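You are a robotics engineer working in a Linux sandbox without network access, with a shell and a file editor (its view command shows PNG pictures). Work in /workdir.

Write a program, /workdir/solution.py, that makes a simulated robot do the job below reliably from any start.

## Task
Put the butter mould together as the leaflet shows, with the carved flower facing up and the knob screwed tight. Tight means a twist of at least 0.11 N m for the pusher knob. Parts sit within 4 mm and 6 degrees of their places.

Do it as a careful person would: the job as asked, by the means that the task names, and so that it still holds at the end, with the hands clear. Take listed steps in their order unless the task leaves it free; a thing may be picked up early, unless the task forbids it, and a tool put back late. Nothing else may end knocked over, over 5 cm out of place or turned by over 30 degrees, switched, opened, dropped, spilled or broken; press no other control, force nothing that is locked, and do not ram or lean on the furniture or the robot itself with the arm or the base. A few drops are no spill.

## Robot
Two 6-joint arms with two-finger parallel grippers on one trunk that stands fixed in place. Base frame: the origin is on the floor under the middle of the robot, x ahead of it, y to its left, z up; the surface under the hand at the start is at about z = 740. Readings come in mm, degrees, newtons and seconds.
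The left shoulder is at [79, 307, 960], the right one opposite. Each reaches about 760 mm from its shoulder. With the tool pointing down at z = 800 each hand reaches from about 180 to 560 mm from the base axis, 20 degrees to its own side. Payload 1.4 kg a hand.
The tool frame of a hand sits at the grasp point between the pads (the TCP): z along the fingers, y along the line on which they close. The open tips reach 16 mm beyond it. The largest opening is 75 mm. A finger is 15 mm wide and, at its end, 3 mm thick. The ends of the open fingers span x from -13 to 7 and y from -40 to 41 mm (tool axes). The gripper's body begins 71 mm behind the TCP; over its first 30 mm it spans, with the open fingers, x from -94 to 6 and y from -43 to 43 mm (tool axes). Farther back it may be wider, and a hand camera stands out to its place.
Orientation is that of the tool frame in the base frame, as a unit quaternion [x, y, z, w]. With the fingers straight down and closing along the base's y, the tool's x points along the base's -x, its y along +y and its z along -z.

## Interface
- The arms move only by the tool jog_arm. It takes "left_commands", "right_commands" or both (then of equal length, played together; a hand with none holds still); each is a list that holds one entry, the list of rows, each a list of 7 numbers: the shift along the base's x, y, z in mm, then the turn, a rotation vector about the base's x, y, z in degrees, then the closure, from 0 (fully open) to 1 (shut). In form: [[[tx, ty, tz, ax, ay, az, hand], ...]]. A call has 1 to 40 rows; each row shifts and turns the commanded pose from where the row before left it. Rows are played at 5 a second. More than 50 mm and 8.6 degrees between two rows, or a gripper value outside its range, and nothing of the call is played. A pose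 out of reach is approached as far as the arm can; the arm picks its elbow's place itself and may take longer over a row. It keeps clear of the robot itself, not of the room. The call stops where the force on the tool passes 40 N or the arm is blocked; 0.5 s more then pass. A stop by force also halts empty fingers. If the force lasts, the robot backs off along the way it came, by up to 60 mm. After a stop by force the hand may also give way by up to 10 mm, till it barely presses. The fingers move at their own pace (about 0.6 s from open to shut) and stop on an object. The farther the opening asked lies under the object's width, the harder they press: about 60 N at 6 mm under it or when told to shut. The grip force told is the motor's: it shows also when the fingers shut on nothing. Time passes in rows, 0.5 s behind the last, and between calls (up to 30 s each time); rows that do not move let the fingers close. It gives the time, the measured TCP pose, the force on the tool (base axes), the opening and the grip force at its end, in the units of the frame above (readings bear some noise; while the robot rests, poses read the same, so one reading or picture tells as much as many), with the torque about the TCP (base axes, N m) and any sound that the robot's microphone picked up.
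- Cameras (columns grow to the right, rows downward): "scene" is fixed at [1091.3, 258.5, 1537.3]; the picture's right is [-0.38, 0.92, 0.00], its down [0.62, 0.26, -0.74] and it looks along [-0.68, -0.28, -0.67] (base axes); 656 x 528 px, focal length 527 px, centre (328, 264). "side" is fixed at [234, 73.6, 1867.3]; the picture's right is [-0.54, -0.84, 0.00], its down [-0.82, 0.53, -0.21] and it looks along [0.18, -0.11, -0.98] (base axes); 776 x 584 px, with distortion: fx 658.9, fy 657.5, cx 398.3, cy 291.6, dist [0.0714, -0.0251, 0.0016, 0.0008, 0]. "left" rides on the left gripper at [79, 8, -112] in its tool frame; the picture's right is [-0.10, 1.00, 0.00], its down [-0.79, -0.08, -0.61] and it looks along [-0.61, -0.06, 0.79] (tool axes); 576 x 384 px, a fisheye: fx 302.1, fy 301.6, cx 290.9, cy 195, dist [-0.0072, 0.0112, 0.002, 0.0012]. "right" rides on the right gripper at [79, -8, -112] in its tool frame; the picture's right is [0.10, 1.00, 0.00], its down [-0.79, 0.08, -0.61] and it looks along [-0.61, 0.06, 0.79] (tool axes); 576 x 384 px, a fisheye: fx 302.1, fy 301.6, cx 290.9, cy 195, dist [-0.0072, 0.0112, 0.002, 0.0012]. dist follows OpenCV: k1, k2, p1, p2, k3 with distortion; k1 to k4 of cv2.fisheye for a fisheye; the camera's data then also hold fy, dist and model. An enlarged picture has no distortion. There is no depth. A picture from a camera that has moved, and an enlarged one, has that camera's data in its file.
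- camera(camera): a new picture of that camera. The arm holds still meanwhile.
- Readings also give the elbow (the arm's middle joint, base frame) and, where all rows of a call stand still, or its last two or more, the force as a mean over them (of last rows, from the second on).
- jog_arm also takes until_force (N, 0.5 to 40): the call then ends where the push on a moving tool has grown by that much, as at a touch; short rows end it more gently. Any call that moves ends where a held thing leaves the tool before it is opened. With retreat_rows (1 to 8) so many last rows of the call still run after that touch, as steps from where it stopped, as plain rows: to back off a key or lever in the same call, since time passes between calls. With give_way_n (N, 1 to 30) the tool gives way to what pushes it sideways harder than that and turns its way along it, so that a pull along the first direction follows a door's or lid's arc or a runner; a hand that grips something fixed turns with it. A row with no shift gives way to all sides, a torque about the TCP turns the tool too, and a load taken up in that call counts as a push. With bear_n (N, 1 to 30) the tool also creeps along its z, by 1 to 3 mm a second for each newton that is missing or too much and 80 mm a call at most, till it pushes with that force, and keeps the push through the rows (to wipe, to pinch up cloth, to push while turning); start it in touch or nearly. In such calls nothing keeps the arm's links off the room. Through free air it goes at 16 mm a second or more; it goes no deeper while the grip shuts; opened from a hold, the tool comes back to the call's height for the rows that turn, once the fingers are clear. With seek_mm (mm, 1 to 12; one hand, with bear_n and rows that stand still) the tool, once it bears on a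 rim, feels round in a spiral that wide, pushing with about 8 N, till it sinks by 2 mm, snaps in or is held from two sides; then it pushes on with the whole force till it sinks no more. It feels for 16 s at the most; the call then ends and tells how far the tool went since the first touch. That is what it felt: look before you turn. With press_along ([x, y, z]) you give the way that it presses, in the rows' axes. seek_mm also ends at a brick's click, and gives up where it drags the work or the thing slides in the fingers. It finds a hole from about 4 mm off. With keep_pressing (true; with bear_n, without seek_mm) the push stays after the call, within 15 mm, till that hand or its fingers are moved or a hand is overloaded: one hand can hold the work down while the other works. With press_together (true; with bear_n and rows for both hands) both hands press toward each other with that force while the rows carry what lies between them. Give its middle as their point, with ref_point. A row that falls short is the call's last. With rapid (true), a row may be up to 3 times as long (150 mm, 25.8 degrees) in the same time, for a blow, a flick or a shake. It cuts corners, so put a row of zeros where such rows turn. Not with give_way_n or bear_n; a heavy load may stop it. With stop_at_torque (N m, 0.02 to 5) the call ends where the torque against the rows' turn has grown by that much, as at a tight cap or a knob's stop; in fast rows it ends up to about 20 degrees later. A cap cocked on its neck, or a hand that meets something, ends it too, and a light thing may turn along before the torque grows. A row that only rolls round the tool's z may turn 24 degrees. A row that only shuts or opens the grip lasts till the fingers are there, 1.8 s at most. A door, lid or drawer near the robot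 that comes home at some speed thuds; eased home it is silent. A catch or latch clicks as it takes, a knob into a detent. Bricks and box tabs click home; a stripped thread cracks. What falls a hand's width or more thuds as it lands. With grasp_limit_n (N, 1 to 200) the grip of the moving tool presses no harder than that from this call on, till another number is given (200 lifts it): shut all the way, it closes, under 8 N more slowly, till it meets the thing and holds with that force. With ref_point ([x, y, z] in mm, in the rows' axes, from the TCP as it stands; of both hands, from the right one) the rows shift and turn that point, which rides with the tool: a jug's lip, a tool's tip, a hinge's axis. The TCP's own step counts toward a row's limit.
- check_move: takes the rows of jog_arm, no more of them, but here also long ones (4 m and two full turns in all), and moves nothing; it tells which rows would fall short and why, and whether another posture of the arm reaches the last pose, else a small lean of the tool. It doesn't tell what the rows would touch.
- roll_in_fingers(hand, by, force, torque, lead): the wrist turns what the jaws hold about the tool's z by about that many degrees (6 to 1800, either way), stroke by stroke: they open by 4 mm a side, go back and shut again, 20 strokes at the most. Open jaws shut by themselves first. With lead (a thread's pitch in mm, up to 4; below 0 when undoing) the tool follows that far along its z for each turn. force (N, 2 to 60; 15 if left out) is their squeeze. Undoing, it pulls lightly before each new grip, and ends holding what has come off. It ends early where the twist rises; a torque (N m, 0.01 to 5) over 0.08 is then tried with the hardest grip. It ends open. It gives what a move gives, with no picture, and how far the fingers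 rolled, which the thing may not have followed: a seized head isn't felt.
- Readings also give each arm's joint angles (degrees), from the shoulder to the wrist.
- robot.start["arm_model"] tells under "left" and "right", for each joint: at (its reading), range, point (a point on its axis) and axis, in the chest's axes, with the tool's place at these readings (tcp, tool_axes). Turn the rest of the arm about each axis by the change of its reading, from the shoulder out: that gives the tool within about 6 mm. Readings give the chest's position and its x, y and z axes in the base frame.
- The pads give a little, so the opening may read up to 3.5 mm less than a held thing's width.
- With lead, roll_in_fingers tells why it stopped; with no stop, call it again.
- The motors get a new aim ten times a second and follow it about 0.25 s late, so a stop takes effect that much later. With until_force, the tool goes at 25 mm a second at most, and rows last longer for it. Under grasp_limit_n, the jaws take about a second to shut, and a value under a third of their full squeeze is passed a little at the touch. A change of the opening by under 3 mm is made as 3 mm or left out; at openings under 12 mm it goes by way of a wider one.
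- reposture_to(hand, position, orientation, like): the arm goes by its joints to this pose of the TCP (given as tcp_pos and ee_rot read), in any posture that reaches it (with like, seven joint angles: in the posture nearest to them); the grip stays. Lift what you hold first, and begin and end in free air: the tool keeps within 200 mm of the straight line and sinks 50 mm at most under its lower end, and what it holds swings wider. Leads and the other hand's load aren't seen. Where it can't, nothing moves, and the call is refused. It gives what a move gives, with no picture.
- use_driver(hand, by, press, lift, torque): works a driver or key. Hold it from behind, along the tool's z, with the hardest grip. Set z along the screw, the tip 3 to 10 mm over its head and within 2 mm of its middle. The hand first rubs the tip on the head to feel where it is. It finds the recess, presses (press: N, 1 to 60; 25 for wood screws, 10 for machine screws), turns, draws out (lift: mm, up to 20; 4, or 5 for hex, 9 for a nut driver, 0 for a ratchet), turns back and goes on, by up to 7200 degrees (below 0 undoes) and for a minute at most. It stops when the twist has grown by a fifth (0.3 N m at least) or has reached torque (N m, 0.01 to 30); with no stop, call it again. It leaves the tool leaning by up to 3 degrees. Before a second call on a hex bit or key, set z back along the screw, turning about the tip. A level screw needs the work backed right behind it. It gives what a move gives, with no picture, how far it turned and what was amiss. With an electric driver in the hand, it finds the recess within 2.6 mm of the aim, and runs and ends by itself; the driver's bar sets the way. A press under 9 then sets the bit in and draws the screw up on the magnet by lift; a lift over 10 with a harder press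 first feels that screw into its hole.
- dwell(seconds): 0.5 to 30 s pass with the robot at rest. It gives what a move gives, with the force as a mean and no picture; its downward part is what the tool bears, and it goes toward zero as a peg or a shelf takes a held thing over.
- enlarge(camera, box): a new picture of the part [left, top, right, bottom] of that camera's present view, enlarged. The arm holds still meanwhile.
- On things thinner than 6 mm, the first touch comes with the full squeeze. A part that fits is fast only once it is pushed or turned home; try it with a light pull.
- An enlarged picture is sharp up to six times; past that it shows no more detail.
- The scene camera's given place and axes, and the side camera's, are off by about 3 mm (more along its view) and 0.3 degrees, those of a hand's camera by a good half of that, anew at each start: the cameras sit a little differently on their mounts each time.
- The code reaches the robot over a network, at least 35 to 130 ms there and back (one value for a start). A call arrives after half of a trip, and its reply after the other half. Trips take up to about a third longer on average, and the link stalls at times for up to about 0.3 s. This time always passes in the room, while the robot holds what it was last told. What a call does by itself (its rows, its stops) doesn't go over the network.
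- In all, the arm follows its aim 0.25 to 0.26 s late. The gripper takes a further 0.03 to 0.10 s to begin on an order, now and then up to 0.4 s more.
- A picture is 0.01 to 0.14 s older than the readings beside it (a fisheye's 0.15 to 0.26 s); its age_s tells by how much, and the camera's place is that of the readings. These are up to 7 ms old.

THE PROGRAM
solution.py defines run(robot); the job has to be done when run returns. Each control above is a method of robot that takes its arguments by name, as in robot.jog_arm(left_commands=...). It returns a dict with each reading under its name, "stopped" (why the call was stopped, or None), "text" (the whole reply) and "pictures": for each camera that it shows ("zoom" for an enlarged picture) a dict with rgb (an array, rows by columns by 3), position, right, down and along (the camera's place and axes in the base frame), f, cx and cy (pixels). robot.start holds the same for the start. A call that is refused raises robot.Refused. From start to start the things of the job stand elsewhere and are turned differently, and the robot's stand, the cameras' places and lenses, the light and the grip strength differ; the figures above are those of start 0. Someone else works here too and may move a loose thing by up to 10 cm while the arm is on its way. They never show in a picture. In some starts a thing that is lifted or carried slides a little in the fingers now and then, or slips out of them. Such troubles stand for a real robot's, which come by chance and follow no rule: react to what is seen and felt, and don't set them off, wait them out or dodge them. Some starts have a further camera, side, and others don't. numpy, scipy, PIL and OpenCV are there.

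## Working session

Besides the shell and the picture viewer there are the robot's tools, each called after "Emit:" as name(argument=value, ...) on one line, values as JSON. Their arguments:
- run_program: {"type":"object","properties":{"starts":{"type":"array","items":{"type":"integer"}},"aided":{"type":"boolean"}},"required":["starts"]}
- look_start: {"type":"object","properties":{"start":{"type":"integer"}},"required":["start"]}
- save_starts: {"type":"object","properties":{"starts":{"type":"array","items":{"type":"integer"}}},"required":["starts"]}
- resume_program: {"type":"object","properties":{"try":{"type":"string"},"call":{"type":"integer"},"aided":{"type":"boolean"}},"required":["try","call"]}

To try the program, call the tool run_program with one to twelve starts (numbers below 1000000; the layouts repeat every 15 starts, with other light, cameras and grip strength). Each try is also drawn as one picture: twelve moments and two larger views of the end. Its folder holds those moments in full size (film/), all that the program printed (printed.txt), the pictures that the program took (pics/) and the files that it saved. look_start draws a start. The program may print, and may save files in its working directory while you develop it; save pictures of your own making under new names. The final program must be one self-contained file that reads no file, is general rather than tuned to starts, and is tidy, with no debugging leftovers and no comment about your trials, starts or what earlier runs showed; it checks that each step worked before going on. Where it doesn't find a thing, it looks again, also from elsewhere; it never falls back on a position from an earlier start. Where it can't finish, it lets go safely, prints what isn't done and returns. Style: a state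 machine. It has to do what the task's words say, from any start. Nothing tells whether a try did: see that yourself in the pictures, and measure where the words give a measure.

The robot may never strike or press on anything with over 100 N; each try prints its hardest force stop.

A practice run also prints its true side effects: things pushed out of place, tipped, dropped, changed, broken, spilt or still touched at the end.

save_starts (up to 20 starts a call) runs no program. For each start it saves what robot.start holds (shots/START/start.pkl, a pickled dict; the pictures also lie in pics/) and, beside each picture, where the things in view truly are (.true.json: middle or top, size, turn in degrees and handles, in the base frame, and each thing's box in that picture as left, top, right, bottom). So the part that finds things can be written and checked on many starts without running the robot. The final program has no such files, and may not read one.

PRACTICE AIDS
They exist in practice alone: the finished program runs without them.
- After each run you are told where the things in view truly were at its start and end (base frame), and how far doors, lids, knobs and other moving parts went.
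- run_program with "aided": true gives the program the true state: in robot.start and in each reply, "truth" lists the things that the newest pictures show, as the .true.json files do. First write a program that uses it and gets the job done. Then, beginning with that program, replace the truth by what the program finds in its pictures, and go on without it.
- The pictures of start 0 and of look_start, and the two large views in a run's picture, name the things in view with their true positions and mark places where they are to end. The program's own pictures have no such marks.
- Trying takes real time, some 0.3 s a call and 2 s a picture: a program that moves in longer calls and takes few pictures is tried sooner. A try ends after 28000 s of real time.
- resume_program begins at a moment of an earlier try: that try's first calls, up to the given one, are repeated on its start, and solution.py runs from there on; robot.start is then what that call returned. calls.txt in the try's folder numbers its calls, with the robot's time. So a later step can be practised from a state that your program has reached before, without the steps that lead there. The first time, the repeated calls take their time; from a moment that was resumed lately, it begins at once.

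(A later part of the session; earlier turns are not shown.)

```bash
cd /workdir && wc -l src/*.py && cat src/a_geom.py src/b_kin.py src/c_shapes.py src/d_parts.py
```

```text
    90 src/a_geom.py
    58 src/b_kin.py
   180 src/c_shapes.py
   166 src/d_parts.py
   332 src/e_fit.py
    96 src/e_search.py
   168 src/f_robot.py
   210 src/g_world.py
   109 src/h_find.py
   356 src/i_plan.py
   457 src/j_job.py
  2222 total
from collections import Counter
from contextlib import suppress
from functools import cache, cached_property, partial
from itertools import islice, product, takewhile

import cv2
import numpy as np
from scipy.optimize import linprog
from scipy.spatial import ConvexHull
from scipy.spatial.transform import Rotation


# ---------------------------------------------------------------- rigid motions (mm, degrees)

def vec(*values):
    return np.array(values, float)


def unit(v):
    return v / np.maximum(np.linalg.norm(v, axis=-1, keepdims=True), 1e-12)


def rot(degrees):
    """Rotation matrix of a rotation vector."""
    return cv2.Rodrigues(np.radians(np.asarray(degrees, float)))[0]


def turn_of(R):
    """Rotation vector of a rotation matrix."""
    return np.degrees(Rotation.from_matrix(R).as_rotvec())


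def frame(p=(0, 0, 0), R=None):
    T = np.eye(4)
    T[:3, 3] = p
    if R is not None:
        T[:3, :3] = R
    return T


def flat(x, y, z, yaw=0.0):
    return frame((x, y, z), rot((0, 0, yaw)))


def spin(rx, ry, rz):
    return frame(R=rot((rx, ry, rz)))


def inv(T):
    return frame(-T[:3, :3].T @ T[:3, 3], T[:3, :3].T)


def apply(T, points):
    return np.asarray(points, float) @ T[:3, :3].T + T[:3, 3]


def raised(T, dz):
    return frame((0, 0, dz)) @ T


def nudged(T, step):
    """T shifted by step[:3] and turned about its own origin by step[3:], in the parent's axes."""
    return frame(T[:3, 3] + step[:3], rot(step[3:]) @ T[:3, :3])


def offset(A, B):
    """The step that nudges B into A."""
    return np.r_[A[:3, 3] - B[:3, 3], turn_of(A[:3, :3] @ B[:3, :3].T)]


def straight(A, B, pace):
    """Poses on the straight way from A to B, about pace mm apart."""
    way = offset(B, A)
    count = int(np.ceil(max(np.linalg.norm(way[:3]), 5 * np.linalg.norm(way[3:]), 1e-9) / pace))
    return [nudged(A, way * (k + 1) / count) for k in range(count)]


def yaw_of(T):
    return np.degrees(np.arctan2(T[1, 0], T[0, 0]))


def tilt_of(T):
    return np.degrees(np.arccos(np.clip(T[2, 2], -1, 1)))


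def wrap(angle, period=360.0):
    return (angle + period / 2) % period - period / 2


DOWN = spin(0, 180, 0)


# ---------------------------------------------------------------- arm kinematics

class Linkage:
    """Closed-form kinematics of one arm: a swivel, three pitch joints, a yaw and a roll."""

    def __init__(self, model, chest):
        keep = [0, 1, 3, 4, 5, 6]
        self.at = np.array(model['at'], float)[keep]
        self.range = np.array(model['range'], float)[keep]
        self.points = apply(chest, np.array(model['point'], float)[keep])
        self.axes = unit(np.array(model['axis'], float)[keep] @ chest[:3, :3].T)
        u, _, vt = np.linalg.svd(np.array(model['tool_axes'], float).T)
        self.tool = chest @ frame(model['tcp'], u @ vt)
        P, A = self.points, self.axes
        t = np.linalg.lstsq(np.c_[A[4], -A[5]], P[5] - P[4], rcond=None)[0]
        wrist = P[4] + t[0] * A[4]
        outward = np.cross(A[1], (0, 0, 1))
        self.foot = np.r_[P[0, :2], P[1, 2]]
        self.stub = (P[1] - P[0]) @ outward
        links = [P[2] - P[1], P[3] - P[2], wrist - P[3]]
        self.lengths = [np.linalg.norm(v) for v in links]
        self.bend = np.degrees(np.arctan2(links[1] @ outward, links[1][2])) - self.at[1] - self.at[2]
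        self.wrist = apply(inv(self.tool), wrist)
        self.sense = np.sign(A[0, 2])

    def forward(self, q):
        """Tool pose, and each joint's point and axis, at these joint angles."""
        T = np.eye(4)
        points, axes = [], []
        for p, a, change in zip(self.points, self.axes, q - self.at):
            points.append(apply(T, p))
            axes.append(T[:3, :3] @ a)
            R = rot(a * change)
            T = T @ frame(p - R @ p, R)
        return T @ self.tool, np.array(points), np.array(axes)

    def inverse(self, T):
        """Joint angles for a tool pose, and the degrees left to the nearest limit (below 0: unreachable)."""
        w = apply(T, self.wrist) - self.foot
        swivel = np.arctan2(w[1], w[0])
        outward, across = vec(np.cos(swivel), np.sin(swivel), 0), vec(-np.sin(swivel), np.cos(swivel), 0)
        z = T[:3, 2]
        pitch = np.arctan2(z @ outward, z[2]) % (2 * np.pi)
        yaw = np.arccos(np.clip(self.sense * z @ across, -1, 1))
        back = unit(np.cross(across, z))
        roll = np.arctan2(-(T[:3, 1] @ back), T[:3, 0] @ back)
        a, b, c = self.lengths
        r, h = w @ outward - self.stub - c * np.sin(pitch), w[2] - c * np.cos(pitch)
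        span = np.hypot(r, h)
        elbow = np.arccos(np.clip((span ** 2 - a * a - b * b) / (2 * a * b), -1, 1))
        shoulder = np.arctan2(r, h) - np.arctan2(b * np.sin(elbow), a + b * np.cos(elbow))
        q = np.degrees([self.sense * swivel, shoulder, elbow, pitch - shoulder - elbow, yaw, self.sense * roll])
        q[2] -= self.bend
        q[3] += self.bend
        room = min((q - self.range[:, 0]).min(), (self.range[:, 1] - q).min(), 0.5 * (a + b - span))
        return q, room


# ---------------------------------------------------------------- shapes

UP = vec(0, 0, 1)


class Solid:
    """A convex body."""

    def __init__(self, corners):
        self.corners = np.asarray(corners, float)
        planes = ConvexHull(self.corners).equations
        self.planes = planes[np.unique(planes.round(3), axis=0, return_index=True)[1]]
        self.middle = (self.corners.min(0) + self.corners.max(0)) / 2
        self.radius = np.linalg.norm(self.corners - self.middle, axis=1).max()

    def blocks(self, eye, points):
        """Which of the points this body hides from an eye outside it."""
        rays = points - eye
        share = np.clip(rays @ (self.middle - eye) / (rays * rays).sum(1), 0, 1)
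        near = np.flatnonzero(np.linalg.norm(eye + rays * share[:, None] - self.middle, axis=1) < self.radius)
        hidden = np.zeros(len(points), bool)
        if len(near):
            start = self.planes[:, :3] @ eye + self.planes[:, 3]
            rate = rays[near] @ self.planes[:, :3].T
            t = -start / np.where(np.abs(rate) < 1e-9, 1e-9, rate)
            enter = np.where(rate < 0, t, 0).max(1)
            leave = np.where(rate < 0, 1, t).min(1)
            hidden[near] = (enter > 0) & (enter < np.minimum(leave, 1))
        return hidden

    def distance(self, points):
        """A lower bound of each point's distance, below 0 inside."""
        return (points @ self.planes[:, :3].T + self.planes[:, 3]).max(1)


class Rod:
    """A row of balls along a line: a rough stand-in for an arm's link."""

    def __init__(self, a, b, girth):
        length = np.linalg.norm(b - a)
        self.centres, self.girth = np.linspace(a, b, 2 + int(length / girth)), girth
        self.middle, self.radius = (a + b) / 2, length / 2 + girth

    def blocks(self, eye, points):
        rays = points - eye
        share = np.clip(rays @ (self.centres - eye).T / (rays * rays).sum(1)[:, None], 0, 1)
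        gaps = eye + rays[:, None] * share[..., None] - self.centres
        return (np.linalg.norm(gaps, axis=2) < self.girth).any(1)

    def distance(self, points):
        return np.linalg.norm(points[:, None] - self.centres, axis=2).min(1) - self.girth


def block(xs, ys, zs):
    return Solid([(x, y, z) for x in xs for y in ys for z in zs])


def compass(count):
    angles = np.arange(count) * 2 * np.pi / count
    return np.c_[np.cos(angles), np.sin(angles), np.zeros(count)]


class Shape:
    """What a thing looks like (edges, outlines of turned parts, face colours) and the room it takes."""

    PITCH = 3.0

    def __init__(self):
        self.edges = np.zeros((0, 14))      # point, tangent, the two faces' normals, rounding, weight
        self.turned = np.zeros((0, 7))      # axis x, axis y, radius, z, outward and upward normal, weight
        self.skin = np.zeros((0, 6))        # point, normal
        self.solids = []

    def _edge(self, points, tangents, first, second, rounding, weight):
        columns = [np.broadcast_to(c, (len(points), 3)) for c in (points, tangents, first, second)]
        self.edges = np.vstack([self.edges, np.c_[tuple(columns + [np.tile((rounding, weight), (len(points), 1))])]])

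    def line(self, a, b, first, second, rounding=0.0, weight=1.0):
        length = np.linalg.norm(b - a)
        margin = min(1.0 + rounding, length / 2) / length
        shares = np.linspace(margin, 1 - margin, max(2, round(length / self.PITCH)))
        self._edge(a + shares[:, None] * (b - a), unit(b - a), first, second, rounding, weight)

    def ring(self, centre, radii, normal=UP, yaw=0.0, count=16, weight=1.0):
        """An ellipse on a level face: a hole's mouth or a carving."""
        c, R = compass(count), rot((0, 0, yaw))
        tangents = unit(np.c_[-c[:, 1] * radii[0], c[:, 0] * radii[1], c[:, 2]]) @ R.T
        self._edge(centre + (c * (*radii, 0)) @ R.T, tangents, normal, normal, 0.0, weight)

    def prism(self, outline, height, rounding=0.0):
        """Edges of an upright prism with an anticlockwise outline."""
        corners = np.c_[np.array(outline, float), np.zeros(len(outline))]
        normals = np.cross(unit(np.roll(corners, -1, 0) - corners), UP)
        for k, (a, n) in enumerate(zip(corners, normals)):
            b, before = corners[(k + 1) % len(corners)], normals[k - 1]
            self.line(a + height * UP, b + height * UP, UP, n, rounding)
            self.line(a, b, -UP, n, rounding, 0.5)
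            if np.cross(before, n)[2] > 0:
                self.line(a, a + height * UP, before, n, rounding)

    def slab(self, length, width, height, rounding=0.0):
        x, y = length / 2, width / 2
        self.prism([(-x, -y), (x, -y), (x, y), (-x, y)], height, rounding)
        self.filled((-x, x), (-y, y), (0, height))

    def bevelled_slab(self, length, width, height, bevel):
        half, corners = vec(length, width, 0) / 2, []
        for out in compass(4).round():
            along = np.cross(UP, out) * (half - bevel)
            faces = [-UP, unit(out - UP), out, unit(out + UP), UP]
            for k, (inset, z) in enumerate([(bevel, 0), (0, bevel), (0, height - bevel), (bevel, height)]):
                middle = out * (half - inset) + z * UP
                corners += [middle - along, middle + along]
                self.line(*corners[-2:], *faces[k:k + 2], 0.01, 1.0 if k > 1 else 0.5)
        self.filled((-half[0], half[0]), (-half[1], half[1]), (0, height))
        self.solids[-1] = Solid(corners)

    def filled(self, xs, ys, zs):
        self.solids.append(block(xs, ys, zs))
        spans = np.array([xs, ys, zs], float)
        ticks = [np.linspace(lo + 2, hi - 2, max(2, round((hi - lo) / 9))) for lo, hi in spans]
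        for axis in range(3):
            for end in (0, 1):
                grid = [spans[axis, end:end + 1] if k == axis else ticks[k] for k in range(3)]
                points = np.stack(np.meshgrid(*grid), -1).reshape(-1, 3)
                normals = np.tile(np.eye(3)[axis] * (2 * end - 1), (len(points), 1))
                self.skin = np.vstack([self.skin, np.c_[points, normals]])

    def lathe(self, x, y, profile, rims=(), bends=(), weight=1.0, wooden=True):
        """A convex turned body. profile: (radius, z) going up; rims and bends: its sharp and its soft corners."""
        profile = np.array(profile, float)
        steps = np.diff(profile, axis=0)
        normals = unit(np.c_[steps[:, 1], -steps[:, 0]])
        for start, step, normal in zip(profile, steps, normals):
            count = max(1, round(np.linalg.norm(step) / self.PITCH))
            for share in (np.arange(count) + 0.5) / count:
                self.turned = np.vstack([self.turned, (x, y, *(start + share * step), *normal, weight)])
        normals = np.vstack([(0, -1), normals, (0, 1)])
        for k in (*rims, *bends):
            radius, z = profile[k]
            c = compass(max(14, round(2.5 * radius)))
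            faces = [c * normals[j, 0] + UP * normals[j, 1] for j in (k, k + 1)]
            self._edge((x, y, z) + radius * c, np.cross(UP, c), *faces, 0.01 * (k in bends), weight * (1.0 if k else 0.5))
        c = compass(12)
        self.solids.append(Solid(np.vstack([(x, y, z) + radius * c for radius, z in profile])))
        if wooden:
            for (radius, z), (out, up) in zip((profile[1:] + profile[:-1]) / 2, normals[1:-1]):
                self.skin = np.vstack([self.skin, np.c_[(x, y, z) + radius * c, c * out + UP * up]])
            self.skin = np.vstack([self.skin, np.c_[(x, y, profile[-1, 1]) + 0.7 * profile[-1, 0] * c, 0 * c + UP]])

    def contour(self, eye):
        """The edge points that face the eye: places, tangents, weights and places just off the surface."""
        e = self.edges
        place, tangent, first, second = e[:, 0:3], e[:, 3:6], e[:, 6:9], e[:, 9:12]
        sight = unit(eye - place)
        a, b = (first * sight).sum(1), (second * sight).sum(1)
        between = unit(first + second)
        grazing = unit(np.cross(tangent, sight))
        grazing *= np.sign((grazing * between).sum(1))[:, None]
        crease = np.minimum(a, b) > 0
        facing = np.where(crease[:, None], between, grazing)
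        place = place + e[:, 12:13] * (facing - first - second)
        weight = e[:, 13] * np.where(crease & (e[:, 12] > 0), 0.3, 1.0)
        weight = weight * (np.linalg.norm(np.cross(tangent, sight), axis=1) > 0.15)
        seen = (np.maximum(a, b) > 0.02) & (weight > 0)
        found = [(place[seen], tangent[seen], weight[seen], (e[:, 0:3] + 0.3 * between)[seen])]
        t = self.turned
        if len(t):
            away = eye[:2] - t[:, :2]
            cosine = (t[:, 4] * t[:, 2] - t[:, 5] * (eye[2] - t[:, 3])) / (t[:, 4] * np.hypot(*away.T) + 1e-9)
            ok = np.abs(cosine) < 0.97
            t, bearing, swing = t[ok], np.arctan2(away[ok, 1], away[ok, 0]), np.arccos(cosine[ok])
            for angle in (bearing - swing, bearing + swing):
                out = np.c_[np.cos(angle), np.sin(angle), 0 * angle]
                place = t[:, [0, 1, 3]] + t[:, 2:3] * out
                normal = out * t[:, 4:5] + UP * t[:, 5:6]
                found.append((place, unit(np.cross(normal, eye - place)), t[:, 6], place + 0.3 * normal))
        return [np.concatenate(column) for column in zip(*found)]


# ---------------------------------------------------------------- the mould's parts and the gripper

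TABLE = 740.0
MAT = vec(295, 295, 9)
DECK, RIM, POST_TOP = 20.0, 80.0, 101.0     # heights of the base board, the mould's walls and its posts
LIGHT, DARK, GREEN = range(3)


class Kind:
    """One sort of part. Its frame has the origin in the middle of its underside and x along its length."""

    def __init__(self, name, size, colour=LIGHT, period=180.0):
        self.name, self.size, self.colour = name, vec(*size), colour
        self.period = period                # it looks the same after this turn about z
        self.shape = Shape()
        self.seats = []                     # where parts of this kind belong, in the base board's frame
        self.entry = 0.0                    # how far over its seat it first meets what guides it
        self.slack = 1.0                    # how far off it may be there
        self.play = 0.5                     # how far off it may sit

    @cached_property
    def corners(self):
        return np.vstack([solid.corners for solid in self.shape.solids])

    @cached_property
    def points(self):
        return hull_points(self.shape.solids, 6.0)

    def twins(self, pose):
        """The poses in which the part looks the same."""
        return [pose @ spin(0, 0, yaw) for yaw in np.arange(0, 360, self.period or 30)]

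    def lying(self, turn):
        """The pose in which the part, turned so, lies on the origin."""
        corners = apply(turn, self.corners)
        return frame(-(corners.min(0) + corners.max(0)) / 2 * (1, 1, 0) - corners[:, 2].min() * UP) @ turn


def base_kind():
    kind = Kind('base board', (200, 120, POST_TOP))
    kind.shape.bevelled_slab(200, 120.2, DECK, 2.0)
    for x in (-1, 1):
        kind.shape.lathe(35 * x, 0, [(4, DECK), (4, 23.5), (2.6, 26)], rims=(0, 2))
        for y in (-1, 1):
            kind.shape.lathe(80 * x, 36 * y, [(4, DECK), (4, 98.8), (2.6, 101.3)], rims=(0, 2))
    return kind


def plate_kind():
    kind = Kind('flower plate', (107, 53, 18))
    kind.shape.slab(*kind.size)
    kind.shape.ring(18 * UP, (3.75, 3.75), count=8)
    for k, way in enumerate(compass(8)):
        kind.shape.ring(18 * UP + 13.5 * way, (7.1, 3.2), yaw=45 * k, count=10)
    for x in (-1, 1):
        for y in (-1, 1):
            kind.shape.ring(vec(37 * x, 9 * y, 18), (11, 4), yaw=28 * x * y, count=14)
    kind.seats, kind.entry, kind.slack, kind.play = [flat(0, 0, DECK)], 6.0, 1.4, 0.8
    return kind


def side_kind():
    kind = Kind('side board', (188, 16, 60), period=360.0)
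    near, far = 54.8, 68.3
    grooved = [(94, 8), (far, 8), (far, 3), (near, 3), (near, 8)]
    kind.shape.prism([(-94, -8), (94, -8)] + grooved + [(-x, y) for x, y in grooved[::-1]], 59.8, 0.5)
    kind.shape.filled((-94, 94), (-8, 3), (0, 60))
    for xs in ((-94, -far), (-near, near), (far, 94)):
        kind.shape.filled(xs, (3, 8), (0, 60))
    for x in (-80, 80):
        kind.shape.ring(vec(x, 0, 60), (4.55, 4.55))
    kind.seats, kind.entry = [flat(0, -36, DECK), flat(0, 36, DECK, 180)], POST_TOP - DECK
    return kind


def end_kind():
    kind = Kind('end board', (65, 12, 60), colour=DARK)
    kind.shape.slab(64.4, 12.2, 59.5, 1.7)
    kind.seats, kind.entry, kind.slack = [flat(x, 0, DECK, 90) for x in (-61.5, 61.5)], RIM - DECK, 0.7
    return kind


def tie_kind():
    kind = Kind('tie bar', (104, 18, 14), colour=DARK)
    kind.shape.slab(103.8, 17.8, 13.8, 0.6)
    for x in (-36, 36):
        kind.shape.ring(vec(x, 0, 14), (4.6, 4.6))
    kind.seats, kind.entry = [flat(x, 0, RIM, 90) for x in (-80, 80)], POST_TOP - RIM
    return kind


def pusher_kind():
    kind = Kind('pusher', (107, 53, 72))
    kind.shape.slab(107.2, 53.2, 14.5, 1.5)
    kind.shape.lathe(0, 0, [(11, 14), (11, 61)], rims=(0, 1))
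    kind.shape.lathe(0, 0, [(4, 61), (4, 70.8), (3, 71.8)], rims=(0, 2), wooden=False)
    kind.seats, kind.entry, kind.play = [flat(0, 0, 38)], RIM - 38, 1.3
    return kind


def knob_kind():
    kind = Kind('knob', (42, 42, 36), colour=DARK, period=0.0)
    kind.shape.lathe(0, 0, [(12, 0), (12, 13)], rims=(0,))
    kind.shape.lathe(0, 0, [(12, 13), (19.5, 16), (21, 20), (21, 29), (18, 34), (6, 36)], bends=(1, 2, 3, 4))
    kind.seats, kind.entry, kind.slack, kind.play = [flat(0, 0, 99.3)], 10.5, 0.7, 1.3
    return kind


def mat_kind():
    kind = Kind('mat', MAT, colour=GREEN, period=90.0)
    kind.shape.slab(*MAT)
    return kind


BASE, PLATE, SIDE, END, TIE, PUSHER, KNOB, MATS = (
    make() for make in (base_kind, plate_kind, side_kind, end_kind, tie_kind, pusher_kind, knob_kind, mat_kind))
LEAFLET = [PLATE, SIDE, SIDE, END, END, TIE, TIE, PUSHER, KNOB]
BOARDS = (SIDE, END)                        # these topple easily, and look the same upside down

WIDEST = 75.0
PAD = vec(-1, 0, 6)                         # the middle of the grip, in the tool frame
FINGER = [(16, -8, 3), (0, -20, 6), (-13, -30, 8.5), (-20, -36, 11.5), (-40, -58, 20), (-55, -96, 25), (-66, -96, 25)]
FINGER_FRONT = 7.0                          # FINGER: z, x of the back edge, thickness (tool frame)


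def finger_shape(side):
    """The finger on the tool's +y or -y side, with its inner face at y = 0."""
    shape = Shape()
    levels = np.array([[(x, y, z) for x in (FINGER_FRONT, back) for y in (0, side * thick)]
                       for z, back, thick in FINGER], float)
    shape.solids = [Solid(np.vstack(pair)) for pair in zip(levels, levels[1:])]
    return shape


def palm_shape():
    shape = Shape()
    shape.solids = [block((-98, 8), (-43, 43), (-88, -64)), block((-98, -15), (-30, 30), (-140, -88)),
                    block((-120, 32), (-60, 60), (-200, -140)), block((-15, 70), (-14, 14), (-130, -118)),
                    block((68, 102), (-25, 25), (-139, -105))]
    return shape


def hull_points(solids, pitch):
    """Points all over the surfaces of convex bodies, about pitch apart."""
    points = []
    for solid in solids:
        for a, b, c in solid.corners[ConvexHull(solid.corners).simplices]:
            n = int(np.ceil(2 * max(np.linalg.norm(v) for v in (b - a, c - b, a - c)) / pitch))
            i, j = np.nonzero(np.add.outer(np.arange(n + 1), np.arange(n + 1)) <= n)
            points.append(a + np.outer(i, b - a) / n + np.outer(j, c - a) / n)
    points = np.vstack([solid.corners for solid in solids] + points)
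    first = np.unique(np.floor(points / pitch), axis=0, return_index=True)[1]
    return np.vstack([solid.corners for solid in solids] + [points[first]])


FINGERS = {side: finger_shape(side) for side in (-1, 1)}
PALM = palm_shape()
FINGER_POINTS = {side: hull_points(shape.solids, 5.0) for side, shape in FINGERS.items()}
PALM_POINTS = hull_points(PALM.solids, 14.0)


def hand_points(opening):
    """Points all over the gripper, in the tool frame."""
    return np.vstack([points + (0, side * opening / 2, 0) for side, points in FINGER_POINTS.items()] + [PALM_POINTS])
```

```bash
cd /workdir && cat src/e_fit.py src/e_search.py src/f_robot.py
```

```text
# ---------------------------------------------------------------- estimating poses from pictures

class Numbers:
    """Plain unknown numbers."""

    def __init__(self, count):
        self.value = np.zeros(count)

    @staticmethod
    def moved(value, step):
        return value + step


class Node:
    """An unknown pose in its parent's frame (the base frame if there is none), with or without a shape."""

    moved = staticmethod(nudged)

    def __init__(self, value, parent=None, shape=None):
        self.value, self.parent, self.shape = value, parent, shape

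    @property
    def pose(self):
        return self.parent.pose @ self.value if self.parent else self.value

    def lineage(self):
        return [self] + (self.parent.lineage() if self.parent else [])

    def leverage(self, points, directions):
        """How far points of this node move along the directions for each of its six steps."""
        axes = self.parent.pose[:3, :3] if self.parent else np.eye(3)
        return np.c_[directions @ axes, np.radians(np.cross(points - self.pose[:3, 3], directions)) @ axes]


class Belief:
    """All unknowns with their joint covariance: an extended Kalman filter. Doubts are standard deviations."""

    def __init__(self):
        self.unknowns, self.cov = [], np.zeros((0, 0))

    def add(self, unknown, doubt):
        unknown.slot = slice(len(self.cov), len(self.cov) + len(doubt))
        self.unknowns.append(unknown)
        self.cov = np.pad(self.cov, (0, len(doubt)))
        self.loosen(unknown, doubt)
        return unknown

    def loosen(self, unknown, doubt):
        """Add a doubt for each of its numbers, or a matrix of doubts: one column for each way it may have moved."""
        ways = doubt if np.ndim(doubt) == 2 else np.diag(doubt)
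        self.cov[unknown.slot, unknown.slot] += ways @ ways.T

    def derive(self, unknown, doubt, terms=()):
        """From now on this unknown's error is a sum of (other unknown, matrix) terms, plus fresh doubt."""
        F = np.zeros((len(doubt), len(self.cov)))
        for other, matrix in terms:
            F[:, other.slot] += matrix
        rows = F @ self.cov
        self.cov[unknown.slot], self.cov[:, unknown.slot] = rows, rows.T
        self.cov[unknown.slot, unknown.slot] = rows @ F.T
        self.loosen(unknown, doubt)

    def doubt(self, unknown):
        return np.sqrt(np.diag(self.cov)[unknown.slot])

    def save(self):
        return [unknown.value for unknown in self.unknowns], self.cov.copy()

    def restore(self, saved):
        for unknown, value in zip(self.unknowns, saved[0]):
            unknown.value = value
        self.cov = saved[1].copy()

    def shift(self, saved, steps):
        """Set all unknowns to their saved values, moved by the steps."""
        for unknown, value in zip(self.unknowns, saved[0]):
            if steps[unknown.slot].any():
                unknown.value = unknown.moved(value, steps[unknown.slot])


def sample(image, uv):
    """Bilinear samples of an image at an array of pixel places."""
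    grid = uv.astype(np.float32).reshape(len(uv), -1, 2)
    values = cv2.remap(image, grid, None, cv2.INTER_LINEAR, borderMode=cv2.BORDER_REPLICATE)
    return values.reshape(uv.shape[:-1] + image.shape[2:])


def hidden(eye, points, nodes):
    """Which of the points the nodes hide from the eye."""
    mask = np.zeros(len(points), bool)
    for node in nodes if len(points) else ():
        back = inv(node.pose)
        own_eye, own_points = apply(back, eye), apply(back, points)
        for solid in node.shape.solids:
            mask |= solid.blocks(own_eye, own_points)
    return mask


class View:
    """A picture without distortion, the node of the camera that took it, and what may hide things in it."""

    BINS = 12

    def __init__(self, picture, camera):
        self.rgb = np.ascontiguousarray(picture['rgb'][..., :3]).astype(np.float32)
        self.f, self.centre = picture['f'], vec(picture['cx'], picture['cy']) - 0.5
        self.size = vec(self.rgb.shape[1], self.rgb.shape[0])
        self.camera, self.covers = camera, []
        self._tensors, self._layers = {}, {}

    def project(self, points):
        x = apply(inv(self.camera.pose), points)
        depth = np.maximum(x[..., 2:], 1.0)
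        return x[..., :2] / depth * self.f + self.centre, depth[..., 0]

    def inside(self, uv, margin=3):
        return ((uv > margin) & (uv < self.size - 1 - margin)).all(-1)

    def hidden(self, points, owner):
        return hidden(self.camera.pose[:3, 3], points, {owner, *self.covers})

    @cached_property
    def colours(self):
        """For each pixel, how well it suits light wood, dark wood and a mat (0 to 1), by its redness."""
        logs = np.log(cv2.GaussianBlur(self.rgb, (0, 0), 1.0) + 4)
        redness = logs[..., 0] - logs[..., 1]
        redness -= np.clip(np.percentile(redness[::4, ::4], 65), 0.15, 0.42)
        return np.dstack([np.interp(redness, *ramp) for ramp in (
            ((-0.24, -0.15, 0.12, 0.22), (0, 1, 1, 0)), ((-0.15, 0, 0.12), (0, 0.4, 1)), ((-0.22, -0.12), (1, 0)))])

    def tensor(self, blur):
        """Colour structure tensor (xx, xy, yy), and the local brightness."""
        if blur not in self._tensors:
            smooth = cv2.GaussianBlur(self.rgb, (0, 0), blur)
            gx, gy = (cv2.Sobel(smooth, cv2.CV_32F, *order, scale=1 / 8) for order in ((1, 0), (0, 1)))
            light = cv2.GaussianBlur(smooth.mean(2), (0, 0), 2 * blur)
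            self._tensors[blur] = cv2.merge([(gx * gx).sum(2), (gx * gy).sum(2), (gy * gy).sum(2), light])
        return self._tensors[blur]

    def strength(self, uv, normals, blur):
        """Edge strength across the normals at these places (points x places x 2); about 1 at a faint edge."""
        xx, xy, yy, light = np.moveaxis(sample(self.tensor(blur), uv), -1, 0)
        nx, ny = normals[:, :1], normals[:, 1:]
        across = np.maximum(xx * nx * nx + 2 * xy * nx * ny + yy * ny * ny, 0)
        along = np.maximum(xx + yy - across, 0)
        return np.maximum(np.sqrt(across) - np.sqrt(along), 0) * np.hypot(blur, 1.2) / (1.2 + 0.035 * light)

    def layers(self, cell):
        """For each direction of edge, a coarse map (a cell is so many pixels) of where there is one."""
        if cell not in self._layers:
            xx, xy, yy, light = cv2.split(self.tensor(1.0))
            size = np.sqrt(np.sqrt((xx - yy) ** 2 + 4 * xy ** 2)) * np.hypot(1.0, 1.2) / (1.2 + 0.035 * light)
            merit, heading = size ** 2 / (size ** 2 + 1.5), np.arctan2(2 * xy, xx - yy)
            maps = []
            for k in range(self.BINS):
                layer = merit * np.maximum(np.cos(heading - np.float32(2 * np.pi * k / self.BINS)), 0) ** 4
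                layer = cv2.dilate(layer.astype(np.float32), np.ones((cell + 1, cell + 1), np.uint8))
                maps.append(cv2.GaussianBlur(layer[::cell, ::cell], (0, 0), 0.6))
            self._layers[cell] = np.array(maps)
        return self._layers[cell]


class Trace:
    """The visible edge points of one node in one view."""

    def __init__(self, view, node):
        self.view, self.node = view, node
        T = node.pose
        places, tangents, weights, probes = node.shape.contour(apply(inv(T), view.camera.pose[:3, 3]))
        uv, depth = view.project(apply(T, places))
        ok = view.inside(uv) & (depth > 20)
        ok[ok] = ~view.hidden(apply(T, probes[ok]), node)
        self.places, self.weights, self.uv = places[ok], weights[ok], uv[ok]
        self.share = self.weights.sum() / weights.sum()
        along = unit(view.project(apply(T, (places + 0.2 * tangents)[ok]))[0] - self.uv)
        self.normals = np.c_[along[:, 1], -along[:, 0]]
        self.scale = view.f / depth[ok]     # pixels per mm

    def __len__(self):
        return len(self.places)

    def scan(self, reach, blur):
        """List the edges in the picture within reach pixels of each point."""
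        step = max(0.5, blur / 2)
        offsets = np.arange(-np.ceil(reach / step) - 1, np.ceil(reach / step) + 2) * step
        line = self.uv[:, None] + offsets[:, None] * self.normals[:, None]
        aside = np.c_[-self.normals[:, 1], self.normals[:, 0]] * np.clip(0.4 * self.scale, 0.5, 2.0)[:, None]
        s = sum(self.view.strength(line + k * aside[:, None], self.normals, blur) for k in (-1, 0, 1)) / 3
        left, mid, right = s[:, :-2], s[:, 1:-1], s[:, 2:]
        peak = (mid > left) & (mid >= right)
        bend = np.where(peak, left + right - 2 * mid, -1.0)
        self.found = offsets[1:-1] + step * np.where(peak, 0.5 * (left - right) / np.minimum(bend, -1e-9), 0)
        self.merit = np.where(peak, mid ** 2 / (mid ** 2 + 1.0), 0) * (mid > 0.4)

    def moved(self):
        """How many pixels each point has moved across its edge since the trace was made."""
        return ((self.view.project(apply(self.node.pose, self.places))[0] - self.uv) * self.normals).sum(1)

    def match(self, spread):
        """Each point's distance to its likeliest edge in pixels, and the weight that this deserves."""
        gaps = self.found - self.moved()[:, None]
        odds = self.merit * np.exp(-0.5 * (gaps / spread) ** 2)
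        rows, best = np.arange(len(gaps)), odds.argmax(1)
        noise = 4.0 * (0.25 ** 2 + (0.12 * self.scale) ** 2 + (0.3 * spread) ** 2)
        return gaps[rows, best], odds[rows, best] / (odds.sum(1) + 0.25) * self.weights / noise

    def slopes(self, count):
        """Pixels across the edge for a step of each of the belief's count numbers."""
        points = apply(self.node.pose, self.places)
        camera = self.view.camera.pose
        x = apply(inv(camera), points)
        pull = np.c_[self.normals, -(self.normals * x[:, :2]).sum(1) / x[:, 2]] * (self.view.f / x[:, 2:])
        pull = pull @ camera[:3, :3].T
        own, seer = set(self.node.lineage()), set(self.view.camera.lineage())
        J = np.zeros((len(self), count))
        for node in own ^ seer:
            J[:, node.slot] = node.leverage(points, pull) * (1 if node in own else -1)
        return J

    def hits(self):
        """For each point, how well it lies on an edge of the picture (0 to 1)."""
        slack = np.maximum(1.0, 0.3 * self.scale)[:, None]
        self.scan(3 * slack.max(), 1.0)
        return (self.merit * np.exp(-0.5 * (self.found / slack) ** 2)).max(1)


def traces_of(view, nodes):
    return [trace for trace in (Trace(view, node) for node in nodes) if len(trace) >= 4]


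def balanced(traces):
    """The traces' weights, raised for edges of a rare direction: a board's short ends count like its long sides."""
    normals, weights = (np.concatenate([getattr(trace, name) for trace in traces]) for name in ('normals', 'weights'))
    spread = normals.T @ (normals * weights[:, None]) / weights.sum() + 0.1 * np.eye(2)
    weights = weights * (np.linalg.solve(spread, normals.T).T * normals).sum(1)
    return weights / weights.sum()


def support(traces):
    """The share of the edge points that lie on edges of the picture."""
    return balanced(traces) @ np.concatenate([trace.hits() for trace in traces]) if traces else 0.0


def warp_slopes(trace, middle):
    """Pixels across the edge for a shift (two), a twist and a zoom about the middle."""
    arms, normals = trace.uv - middle, trace.normals
    return np.c_[normals, arms[:, 0] * normals[:, 1] - arms[:, 1] * normals[:, 0], (arms * normals).sum(1)]


def seek(belief, traces):
    """Slide, twist and zoom the traces over their picture as far as the belief allows.

    Returns the best few matches, each as a list of pairs: a trace, and the pixels to go across its edges.
    """
    if not traces:
        return []
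    view = traces[0].view
    uv, normals = (np.concatenate([getattr(trace, name) for trace in traces]) for name in ('uv', 'normals'))
    middle = uv.mean(0)
    radius = np.linalg.norm(uv - middle, axis=1).max()
    warps = [warp_slopes(trace, middle) for trace in traces]
    B = np.vstack(warps) / (1, 1, radius, radius)
    gain = np.linalg.solve(B.T @ B + np.eye(4), B.T) @ np.vstack([t.slopes(len(belief.cov)) for t in traces])
    spans = 3 * np.sqrt(np.einsum('ij,jk,ik->i', gain, belief.cov, gain))
    reach = min(spans[:2].max(), 260)
    if spans.max() < 2.5 * np.median(traces[0].scale):
        return []
    cell = max(2, int(np.ceil(reach / 22)))
    cells = int(np.ceil(reach / cell))
    pad = 2 * cells + 4
    layers = np.pad(view.layers(cell), ((0, 0), (pad, pad), (pad, pad)))
    windows = np.lib.stride_tricks.sliding_window_view(layers, (2 * cells + 1,) * 2, axis=(1, 2))
    every = max(1, len(uv) // 200)
    arms, weights = (uv - middle)[::every], balanced(traces)[::every]
    headings = np.arctan2(normals[::every, 1], normals[::every, 0])
    twists, zooms = (np.linspace(-1, 1, 2 * n + 1) * (n > 0) * min(span / radius, most)
                     for span, most in zip(spans[2:], (0.4, 0.15)) for n in [min(4, round(span / (2.5 * cell)))])
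    matches = []
    for twist in twists:
        kinds = np.round((headings + twist) * view.BINS / np.pi).astype(int) % view.BINS
        for zoom in zooms:
            places = middle + arms @ np.array([[1 + zoom, twist], [-twist, 1 + zoom]])
            corner = np.clip(np.round(places / cell).astype(int) + pad - cells, 0, np.array(windows.shape[2:0:-1]) - 1)
            scores = np.tensordot(weights, windows[kinds, corner[:, 1], corner[:, 0]], 1)
            for _ in range(3):
                row, column = np.unravel_index(scores.argmax(), scores.shape)
                matches.append((scores[row, column], vec((column - cells) * cell, (row - cells) * cell, twist, zoom)))
                scores[max(row - 2, 0):row + 3, max(column - 2, 0):column + 3] = 0
    matches.sort(key=lambda match: -match[0])
    best = []
    for score, warp in matches:
        if score > 0.8 * matches[0][0] and all(np.linalg.norm((warp - other)[:2]) > 2.5 * cell for other in best):
            best.append(warp)
    return [[(trace, slopes @ warp) for trace, slopes in zip(traces, warps)] for warp in best[:3]]


def fit(belief, views, nodes, hint=(), reaches=(2.5, 1.2, 0.6)):
    """Update the belief so that the nodes' edges lie on the pictures'. hint: matches of seek to start from.

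    reaches: how many mm to search in each round. Returns the surprise: the update's size in doubts.
    """
    prior = belief.save()
    P, steps = prior[1], np.zeros(len(belief.cov))
    pull, used, H = np.zeros(0), np.zeros(0, int), np.zeros((0, 0))

    def advance(traces, matches):
        J = np.vstack([trace.slopes(len(P)) for trace in traces])
        gaps, weights = (np.concatenate(column) for column in zip(*matches))
        used = np.flatnonzero(J.any(0))
        J = J[:, used]
        H = J.T @ (J * weights[:, None])
        pull = np.linalg.solve(np.eye(len(used)) + H @ P[np.ix_(used, used)], J.T @ (gaps * weights) + H @ steps[used])
        steps[:] = P[:, used] @ pull
        belief.shift(prior, steps)
        return pull, used, H

    for _ in range(2 if hint else 0):
< truncated lines 320-325 >
...or trace in traces]
        for trace, spread in zip(traces, spreads):
            trace.scan(2.5 * spread, 1.0 if spread < 5 else 2.0)
        for narrowing in (1.0, 0.85, 0.7):
            pull, used, H = advance(traces, [t.match(spread * narrowing) for t, spread in zip(traces, spreads)])
    cov = P - P[:, used] @ np.linalg.solve(np.eye(len(used)) + H @ P[np.ix_(used, used)], H) @ P[used]
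    belief.cov = (cov + cov.T) / 2
    return float(np.sqrt(max(pull @ steps[used], 0)))


# ---------------------------------------------------------------- searching the table

class Figure:
    """What a thing, with all that is fitted on it, shows from any side. members: (kind, pose) pairs."""

    def __init__(self, members):
        self.members, self._aspects = members, {}
        self.corners = np.vstack([apply(pose, kind.corners) for kind, pose in members])

    def _shown(self, eye, points):
        return ~np.any([solid.blocks(apply(inv(pose), eye), apply(inv(pose), points))
                        for kind, pose in self.members for solid in kind.shape.solids], axis=0)

    def aspect(self, eye):
        """A few edge points (place, tangent, weight) and surface points (place, colour) seen from about this side."""
        key = tuple(np.round(unit(eye) * 6).astype(int))
        if key not in self._aspects:
            eye, edges, skin = unit(eye) * 900, [], []
            for kind, pose in self.members:
                places, tangents, weights, probes = kind.shape.contour(apply(inv(pose), eye))
                rows = np.c_[apply(pose, places), tangents @ pose[:3, :3].T, weights]
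                edges.append(rows[self._shown(eye, apply(pose, probes))])
                points = apply(pose, kind.shape.skin[:, :3] + 0.5 * kind.shape.skin[:, 3:])
                skin.append(np.c_[points, np.full(len(points), kind.colour)][self._shown(eye, points)])
            edges, skin = np.vstack(edges), np.vstack(skin)
            self._aspects[key] = edges[::1 + len(edges) // 110], skin[::1 + len(skin) // 30]
        return self._aspects[key]


class Sweep:
    """A search of one view for shapes on a stretch of the table. quarry: the guises of each kind."""

    CELL, RISE, TILE, RIM = 3.0, 4.0, 40, 76            # mm, mm, cells, cells
    FLOOR = TABLE + MAT[2] / 2
    HEIGHTS = np.arange(0, 105, RISE)

    def __init__(self, view, low, high, quarry):
        self.view, self.camera_pose, self.low = view, view.camera.pose, np.asarray(low, float)
        self.counts = np.ceil((high - self.low) / self.CELL).astype(int)
        self.tiles = np.ceil(self.counts / self.TILE).astype(int)
        windows = np.lib.stride_tricks.sliding_window_view(self._volume(), (self.TILE,) * 2, axis=(2, 3))
        self.leads = {kind: [self._leads(windows, *guise) for guise in guises] for kind, guises in quarry.items()}

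    def _volume(self):
        """The view's edges and colours, laid out over the table at many heights."""
        view = self.view
        ticks = [lo + self.CELL * np.arange(-self.RIM, n * self.TILE + self.RIM) for lo, n in zip(self.low, self.tiles)]
        grid = np.stack(np.meshgrid(*ticks, [self.FLOOR], indexing='ij'), -1)[:, :, 0]
        cell = int(np.clip(round(2.2 * view.f / view.project(grid.mean((0, 1)))[1]), 1, 8))
        edges = view.layers(cell)
        maps = [*np.clip(edges - 0.6 * edges.mean(0), 0, 1), *cv2.split(view.colours[::cell, ::cell])]
        maps = [(255 * layer).astype(np.uint8) for layer in maps]
        volume = np.empty((len(self.HEIGHTS), len(maps), *grid.shape[:2]), np.uint8)
        for level, height in zip(volume, self.HEIGHTS):
            uv = (view.project(grid + height * UP)[0] / cell).astype(np.float32)
            level[:] = [cv2.remap(layer, uv, None, cv2.INTER_LINEAR, borderValue=50) for layer in maps]
        return volume

    def covers(self, place):
        return (np.abs(place - self.low - self.counts * self.CELL / 2) < self.counts * self.CELL / 2).all()

    def _mean(self, windows, places, layers, weights, tile):
        cells = np.round(places[:, :2] / self.CELL).astype(int) + self.RIM + self.TILE * tile
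        levels = np.clip(np.round(places[:, 2] / self.RISE).astype(int), 0, len(windows) - 1)
        return np.tensordot((weights / weights.sum() / 255).astype(np.float32), windows[(levels, layers, *cells.T)], 1)

    def _leads(self, windows, figure, rest, period, count=14):
        """The likeliest places of a figure that lies as rest says, turned about the upright: (score, pose)."""
        view, eye = self.view, self.camera_pose[:3, 3]
        radius = np.linalg.norm(apply(rest, figure.corners)[:, :2], axis=1).max()
        yaws = np.linspace(0, period, max(1, round(np.radians(period) * radius / 8)), endpoint=False)
        best = np.zeros((2, *(self.tiles * self.TILE)))
        for tile in map(np.array, np.ndindex(*self.tiles)):
            centre = np.r_[self.low + (tile + 0.5) * self.TILE * self.CELL, self.FLOOR]
            if not view.inside(view.project(centre)[0], -view.size.min() / 3):
                continue
            patch = best[(slice(None), *(slice(k * self.TILE, (k + 1) * self.TILE) for k in tile))]
            for yaw in yaws:
                T = spin(0, 0, yaw) @ rest
                edges, skin = figure.aspect(apply(inv(T), eye - centre))
                ends = apply(T, [edges[:, :3], edges[:, :3] + edges[:, 3:6]])
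                along = np.diff(view.project(ends + centre)[0], axis=0)[0]
                layers = np.round(np.arctan2(-along[:, 0], along[:, 1]) * view.BINS / np.pi).astype(int) % view.BINS
                tints = view.BINS + skin[:, 3].astype(int)
                colour = self._mean(windows, apply(T, skin[:, :3]), tints, np.ones(len(skin)), tile)
                score = self._mean(windows, ends[0], layers, edges[:, 6], tile) * (0.5 + 0.5 * colour)
                patch[1][score > patch[0]] = yaw
                np.maximum(patch[0], score, out=patch[0])
        scores, found = best[0, :self.counts[0], :self.counts[1]], []
        for _ in range(count):
            i, j = np.unravel_index(scores.argmax(), scores.shape)
            found.append((scores[i, j], flat(*(self.low + self.CELL * vec(i, j)), self.FLOOR, best[1, i, j]) @ rest))
            scores[max(i - 5, 0):i + 6, max(j - 5, 0):j + 6] = 0
        return found


# ---------------------------------------------------------------- arms and cameras

def camera_pose(picture):
    u, _, vt = np.linalg.svd(np.c_[picture['right'], picture['down'], picture['along']])
    return frame(picture['position'], u @ vt)


class Arm:
    """One arm. Poses given to it are true ones; it keeps learning how its readings differ from the truth."""

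    FRICTION = vec(0.03, 0.1, 0.08, 0.11, 0.13, 0.18)      # degrees by which each joint trails its command
    ERRORS = np.r_[[0.7, 0.8, 0.8, 1.5, 1.5, 2.0], [0.8] * 4, [1.5] * 3, [1.0] * 3, [2.0] * 3]
    PLAY = vec(0.9, 0.9, 0.9, 0.2, 0.2, 0.2)              # error that no posture explains
    JITTER = vec(0.4, 0.4, 0.4, 0.15, 0.15, 0.15)         # error that is new after every move

    def __init__(self, robot, name, belief):
        self.robot, self.name, self.belief = robot, name, belief
        start = robot.start
        self.linkage = Linkage(start['arm_model'][name], frame(start['chest position']))
        self.read = self.aim = self._reading(start)
        self.errors = belief.add(Numbers(len(self.ERRORS)), self.ERRORS)
        self.tool = belief.add(Node(self.read, shape=PALM), self.PLAY)
        self.slopes = self._slopes(self.read)
        belief.derive(self.tool, self.PLAY, [(self.errors, self.slopes)])
        self.fingers = {side: Node(np.eye(4), self.tool, shape) for side, shape in FINGERS.items()}
        self.links = Node(np.eye(4), shape=Shape())
        self.trail = np.zeros(6)            # the way each joint last moved
        self.opening = WIDEST               # as ordered
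        self.load = None
        self._follow(start)

    def _reading(self, reply):
        return frame(reply[self.name + '_tcp_pos'], Rotation.from_quat(reply[self.name + '_ee_rot']).as_matrix())

    def _slopes(self, read):
        """The tool's error for each of the arm's errors: joint offsets, joint sag, tool offsets and a shift."""
        T, points, axes = self.linkage.forward(self.linkage.inverse(read)[0])
        joints = np.c_[np.radians(np.cross(axes, T[:3, 3] - points)), axes].T
        weight = (np.cross(apply(T, (-44, 0, -110)) - points, -UP) * axes).sum(1) / 300
        return np.c_[joints, (joints * weight)[:, 1:5], np.kron(np.eye(2), T[:3, :3]), np.eye(6, 3)]

    def _follow(self, reply):
        """Carry the belief over to a new reading."""
        read = self._reading(reply)
        slopes = self._slopes(read)
        way = offset(read, self.read)
        kept = np.exp(-np.linalg.norm(way[:3]) / 400 - np.linalg.norm(way[3:]) / 120)
        change = slopes - kept * self.slopes
        self.tool.value = nudged(read, kept * offset(self.tool.value, self.read) + change @ self.errors.value)
        self.belief.derive(self.tool, np.hypot(self.PLAY * np.sqrt(1 - kept ** 2), self.JITTER),
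                           [(self.tool, kept * np.eye(6)), (self.errors, change)])
        self.read, self.slopes, self.reply = read, slopes, reply
        self.width, self.force = reply[self.name + '_width'], vec(*reply[self.name + '_force'])
        for side, finger in self.fingers.items():
            finger.value = frame((0, side * self.width / 2, 0))
        self.links.shape.solids = self.rods(self.joints())

    def rods(self, q):
        T, points, _ = self.linkage.forward(q)
        return [Rod(a, b, 50.0) for a, b in zip(points[1:], [*points[2:], apply(T, (-44, 0, -150))])]

    def joints(self):
        return self.linkage.inverse(self.read)[0]

    def reading_for(self, T):
        """What the arm would read with its tool truly at T."""
        way = offset(T, self.tool.value)
        kept = np.exp(-np.linalg.norm(way[:3]) / 400 - np.linalg.norm(way[3:]) / 120)
        error = offset(self.tool.value, self.read)
        guess = nudged(T, -error)
        return nudged(T, -kept * error - (self._slopes(guess) - kept * self.slopes) @ self.errors.value)

    def room(self, T):
        """Degrees left to the nearest joint limit with the tool at T; roughly, where that is far from zero."""
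        rough = self.linkage.inverse(T)[1]
        return self.linkage.inverse(self.reading_for(T))[1] if -12 < rough < 22 else rough

    def _row(self, step):
        return [*map(float, step), float(np.clip(1 - self.opening / WIDEST, 0, 1))]

    def jog(self, steps, **options):
        """Play steps of the commanded pose. Returns why the arm stopped short, if it did."""
        for first in range(0, len(steps), 40):
            rows = [self._row(step) for step in steps[first:first + 40]]
            reply = self.robot.jog_arm(**{self.name + '_commands': [rows]}, **options)
            self._follow(reply)
            if reply['stopped']:
                self.aim = self.read
                return reply['stopped']
        return None

    def glide(self, poses, strained=False, **options):
        """Pass through true tool poses, one a row, making up for the joints' friction, and come to rest.

        strained: something has kept the tool from its last aim, so that the rows have to start from there.
        """
        q = self.joints()
        if not strained:
            self.aim = self.linkage.forward(q + self.FRICTION * self.trail)[0]
        steps = []
        for T in poses:
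            goal = self.linkage.inverse(self.reading_for(T))[0]
            self.trail = np.where(np.abs(goal - q) > 0.02, np.sign(goal - q), self.trail)
            q, last = goal, self.aim
            self.aim = self.linkage.forward(q + self.FRICTION * self.trail)[0]
            step = offset(self.aim, last)
            pieces = int(np.ceil(max(np.linalg.norm(step[:3]) / 48, np.linalg.norm(step[3:]) / 8.4, 1e-9)))
            steps += [step / pieces] * pieces
        return self.jog(steps + [np.zeros(6)] * 2, **options)

    def set_fingers(self, opening, squeeze=200):
        self.opening = opening
        return self.jog([np.zeros(6)] * (4 if squeeze > 60 else 7), grasp_limit_n=squeeze)


class Camera:
    """A fixed camera, or one that rides on an arm."""

    WOBBLE = vec(0.1, 0.1, 0.1, 0.01, 0.01, 0.01)         # error that is new in every picture

    def __init__(self, robot, name, belief, arm=None):
        self.robot, self.name, self.arm = robot, name, arm
        self.lens = robot.start['pictures'][name]
        pose = camera_pose(self.lens)
        if arm:
            self.node = belief.add(Node(inv(arm.read) @ pose, arm.tool), [1.8] * 3 + [0.25] * 3)
        else:
            self.node = belief.add(Node(pose), [3.5] * 3 + [0.35] * 3)

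    def pixels(self, slopes):
        """Where rays (x / z, y / z) lie in the plain picture."""
        lens = self.lens
        K = np.array([[lens['f'], 0, lens['cx']], [0, lens.get('fy', lens['f']), lens['cy']], [0, 0, 1]], float)
        rays, still = np.c_[slopes, np.ones(len(slopes))], np.zeros(3)
        if lens.get('model') == 'fisheye':
            return cv2.fisheye.projectPoints(rays[None], still, still, K, np.array(lens['dist'], float))[0][0]
        return cv2.projectPoints(rays, still, still, K, np.array(lens.get('dist', np.zeros(5)), float))[0][:, 0]

    def box(self, points):
        """The part of the plain picture whose enlargement shows the points; None if they are out of view."""
        x = apply(inv(self.node.pose), points)
        slopes = np.clip(x[:, :2] / np.maximum(x[:, 2:], 1.0), -1.3, 1.3)
        low, high = slopes.min(0), slopes.max(0)
        size = vec(*self.lens['rgb'].shape[1::-1])
        if self.arm:
            # The enlargement is the square round the box: a flat box gives a better hold on its height.
            middle = np.clip((low + high) / 2, (-0.9, -0.6), (0.9, 0.6))
            half = np.clip(np.maximum(high - middle, middle - low).max() * 1.08, 0.2, 1.1)
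            (left, row), (right, other_row) = self.pixels(middle + [(-half, 0), (half, 0)])
            corners = np.array([(left, (row + other_row) / 2 - 8), (right, (row + other_row) / 2 + 8)])
        else:
            uv = self.pixels(slopes)
            low, high = np.maximum(uv.min(0), 0), np.minimum(uv.max(0), size)
            if (high - low).min() < 8:
                return None
            half = size * np.clip(((high - low + 8) / size).max(), 1 / 6, 1) / 2
            middle = np.clip((low + high) / 2, half, size - half)
            corners = np.array([middle - half, middle + half])
        corners = np.clip(np.round(corners), 0, size).astype(int)
        return corners.ravel().tolist() if (corners[1] - corners[0]).min() >= 8 else None

    def view(self, points):
        box = self.box(points)
        if box is None:
            return None
        return View(self.robot.enlarge(camera=self.name, box=box)['pictures']['zoom'], self.node)
```

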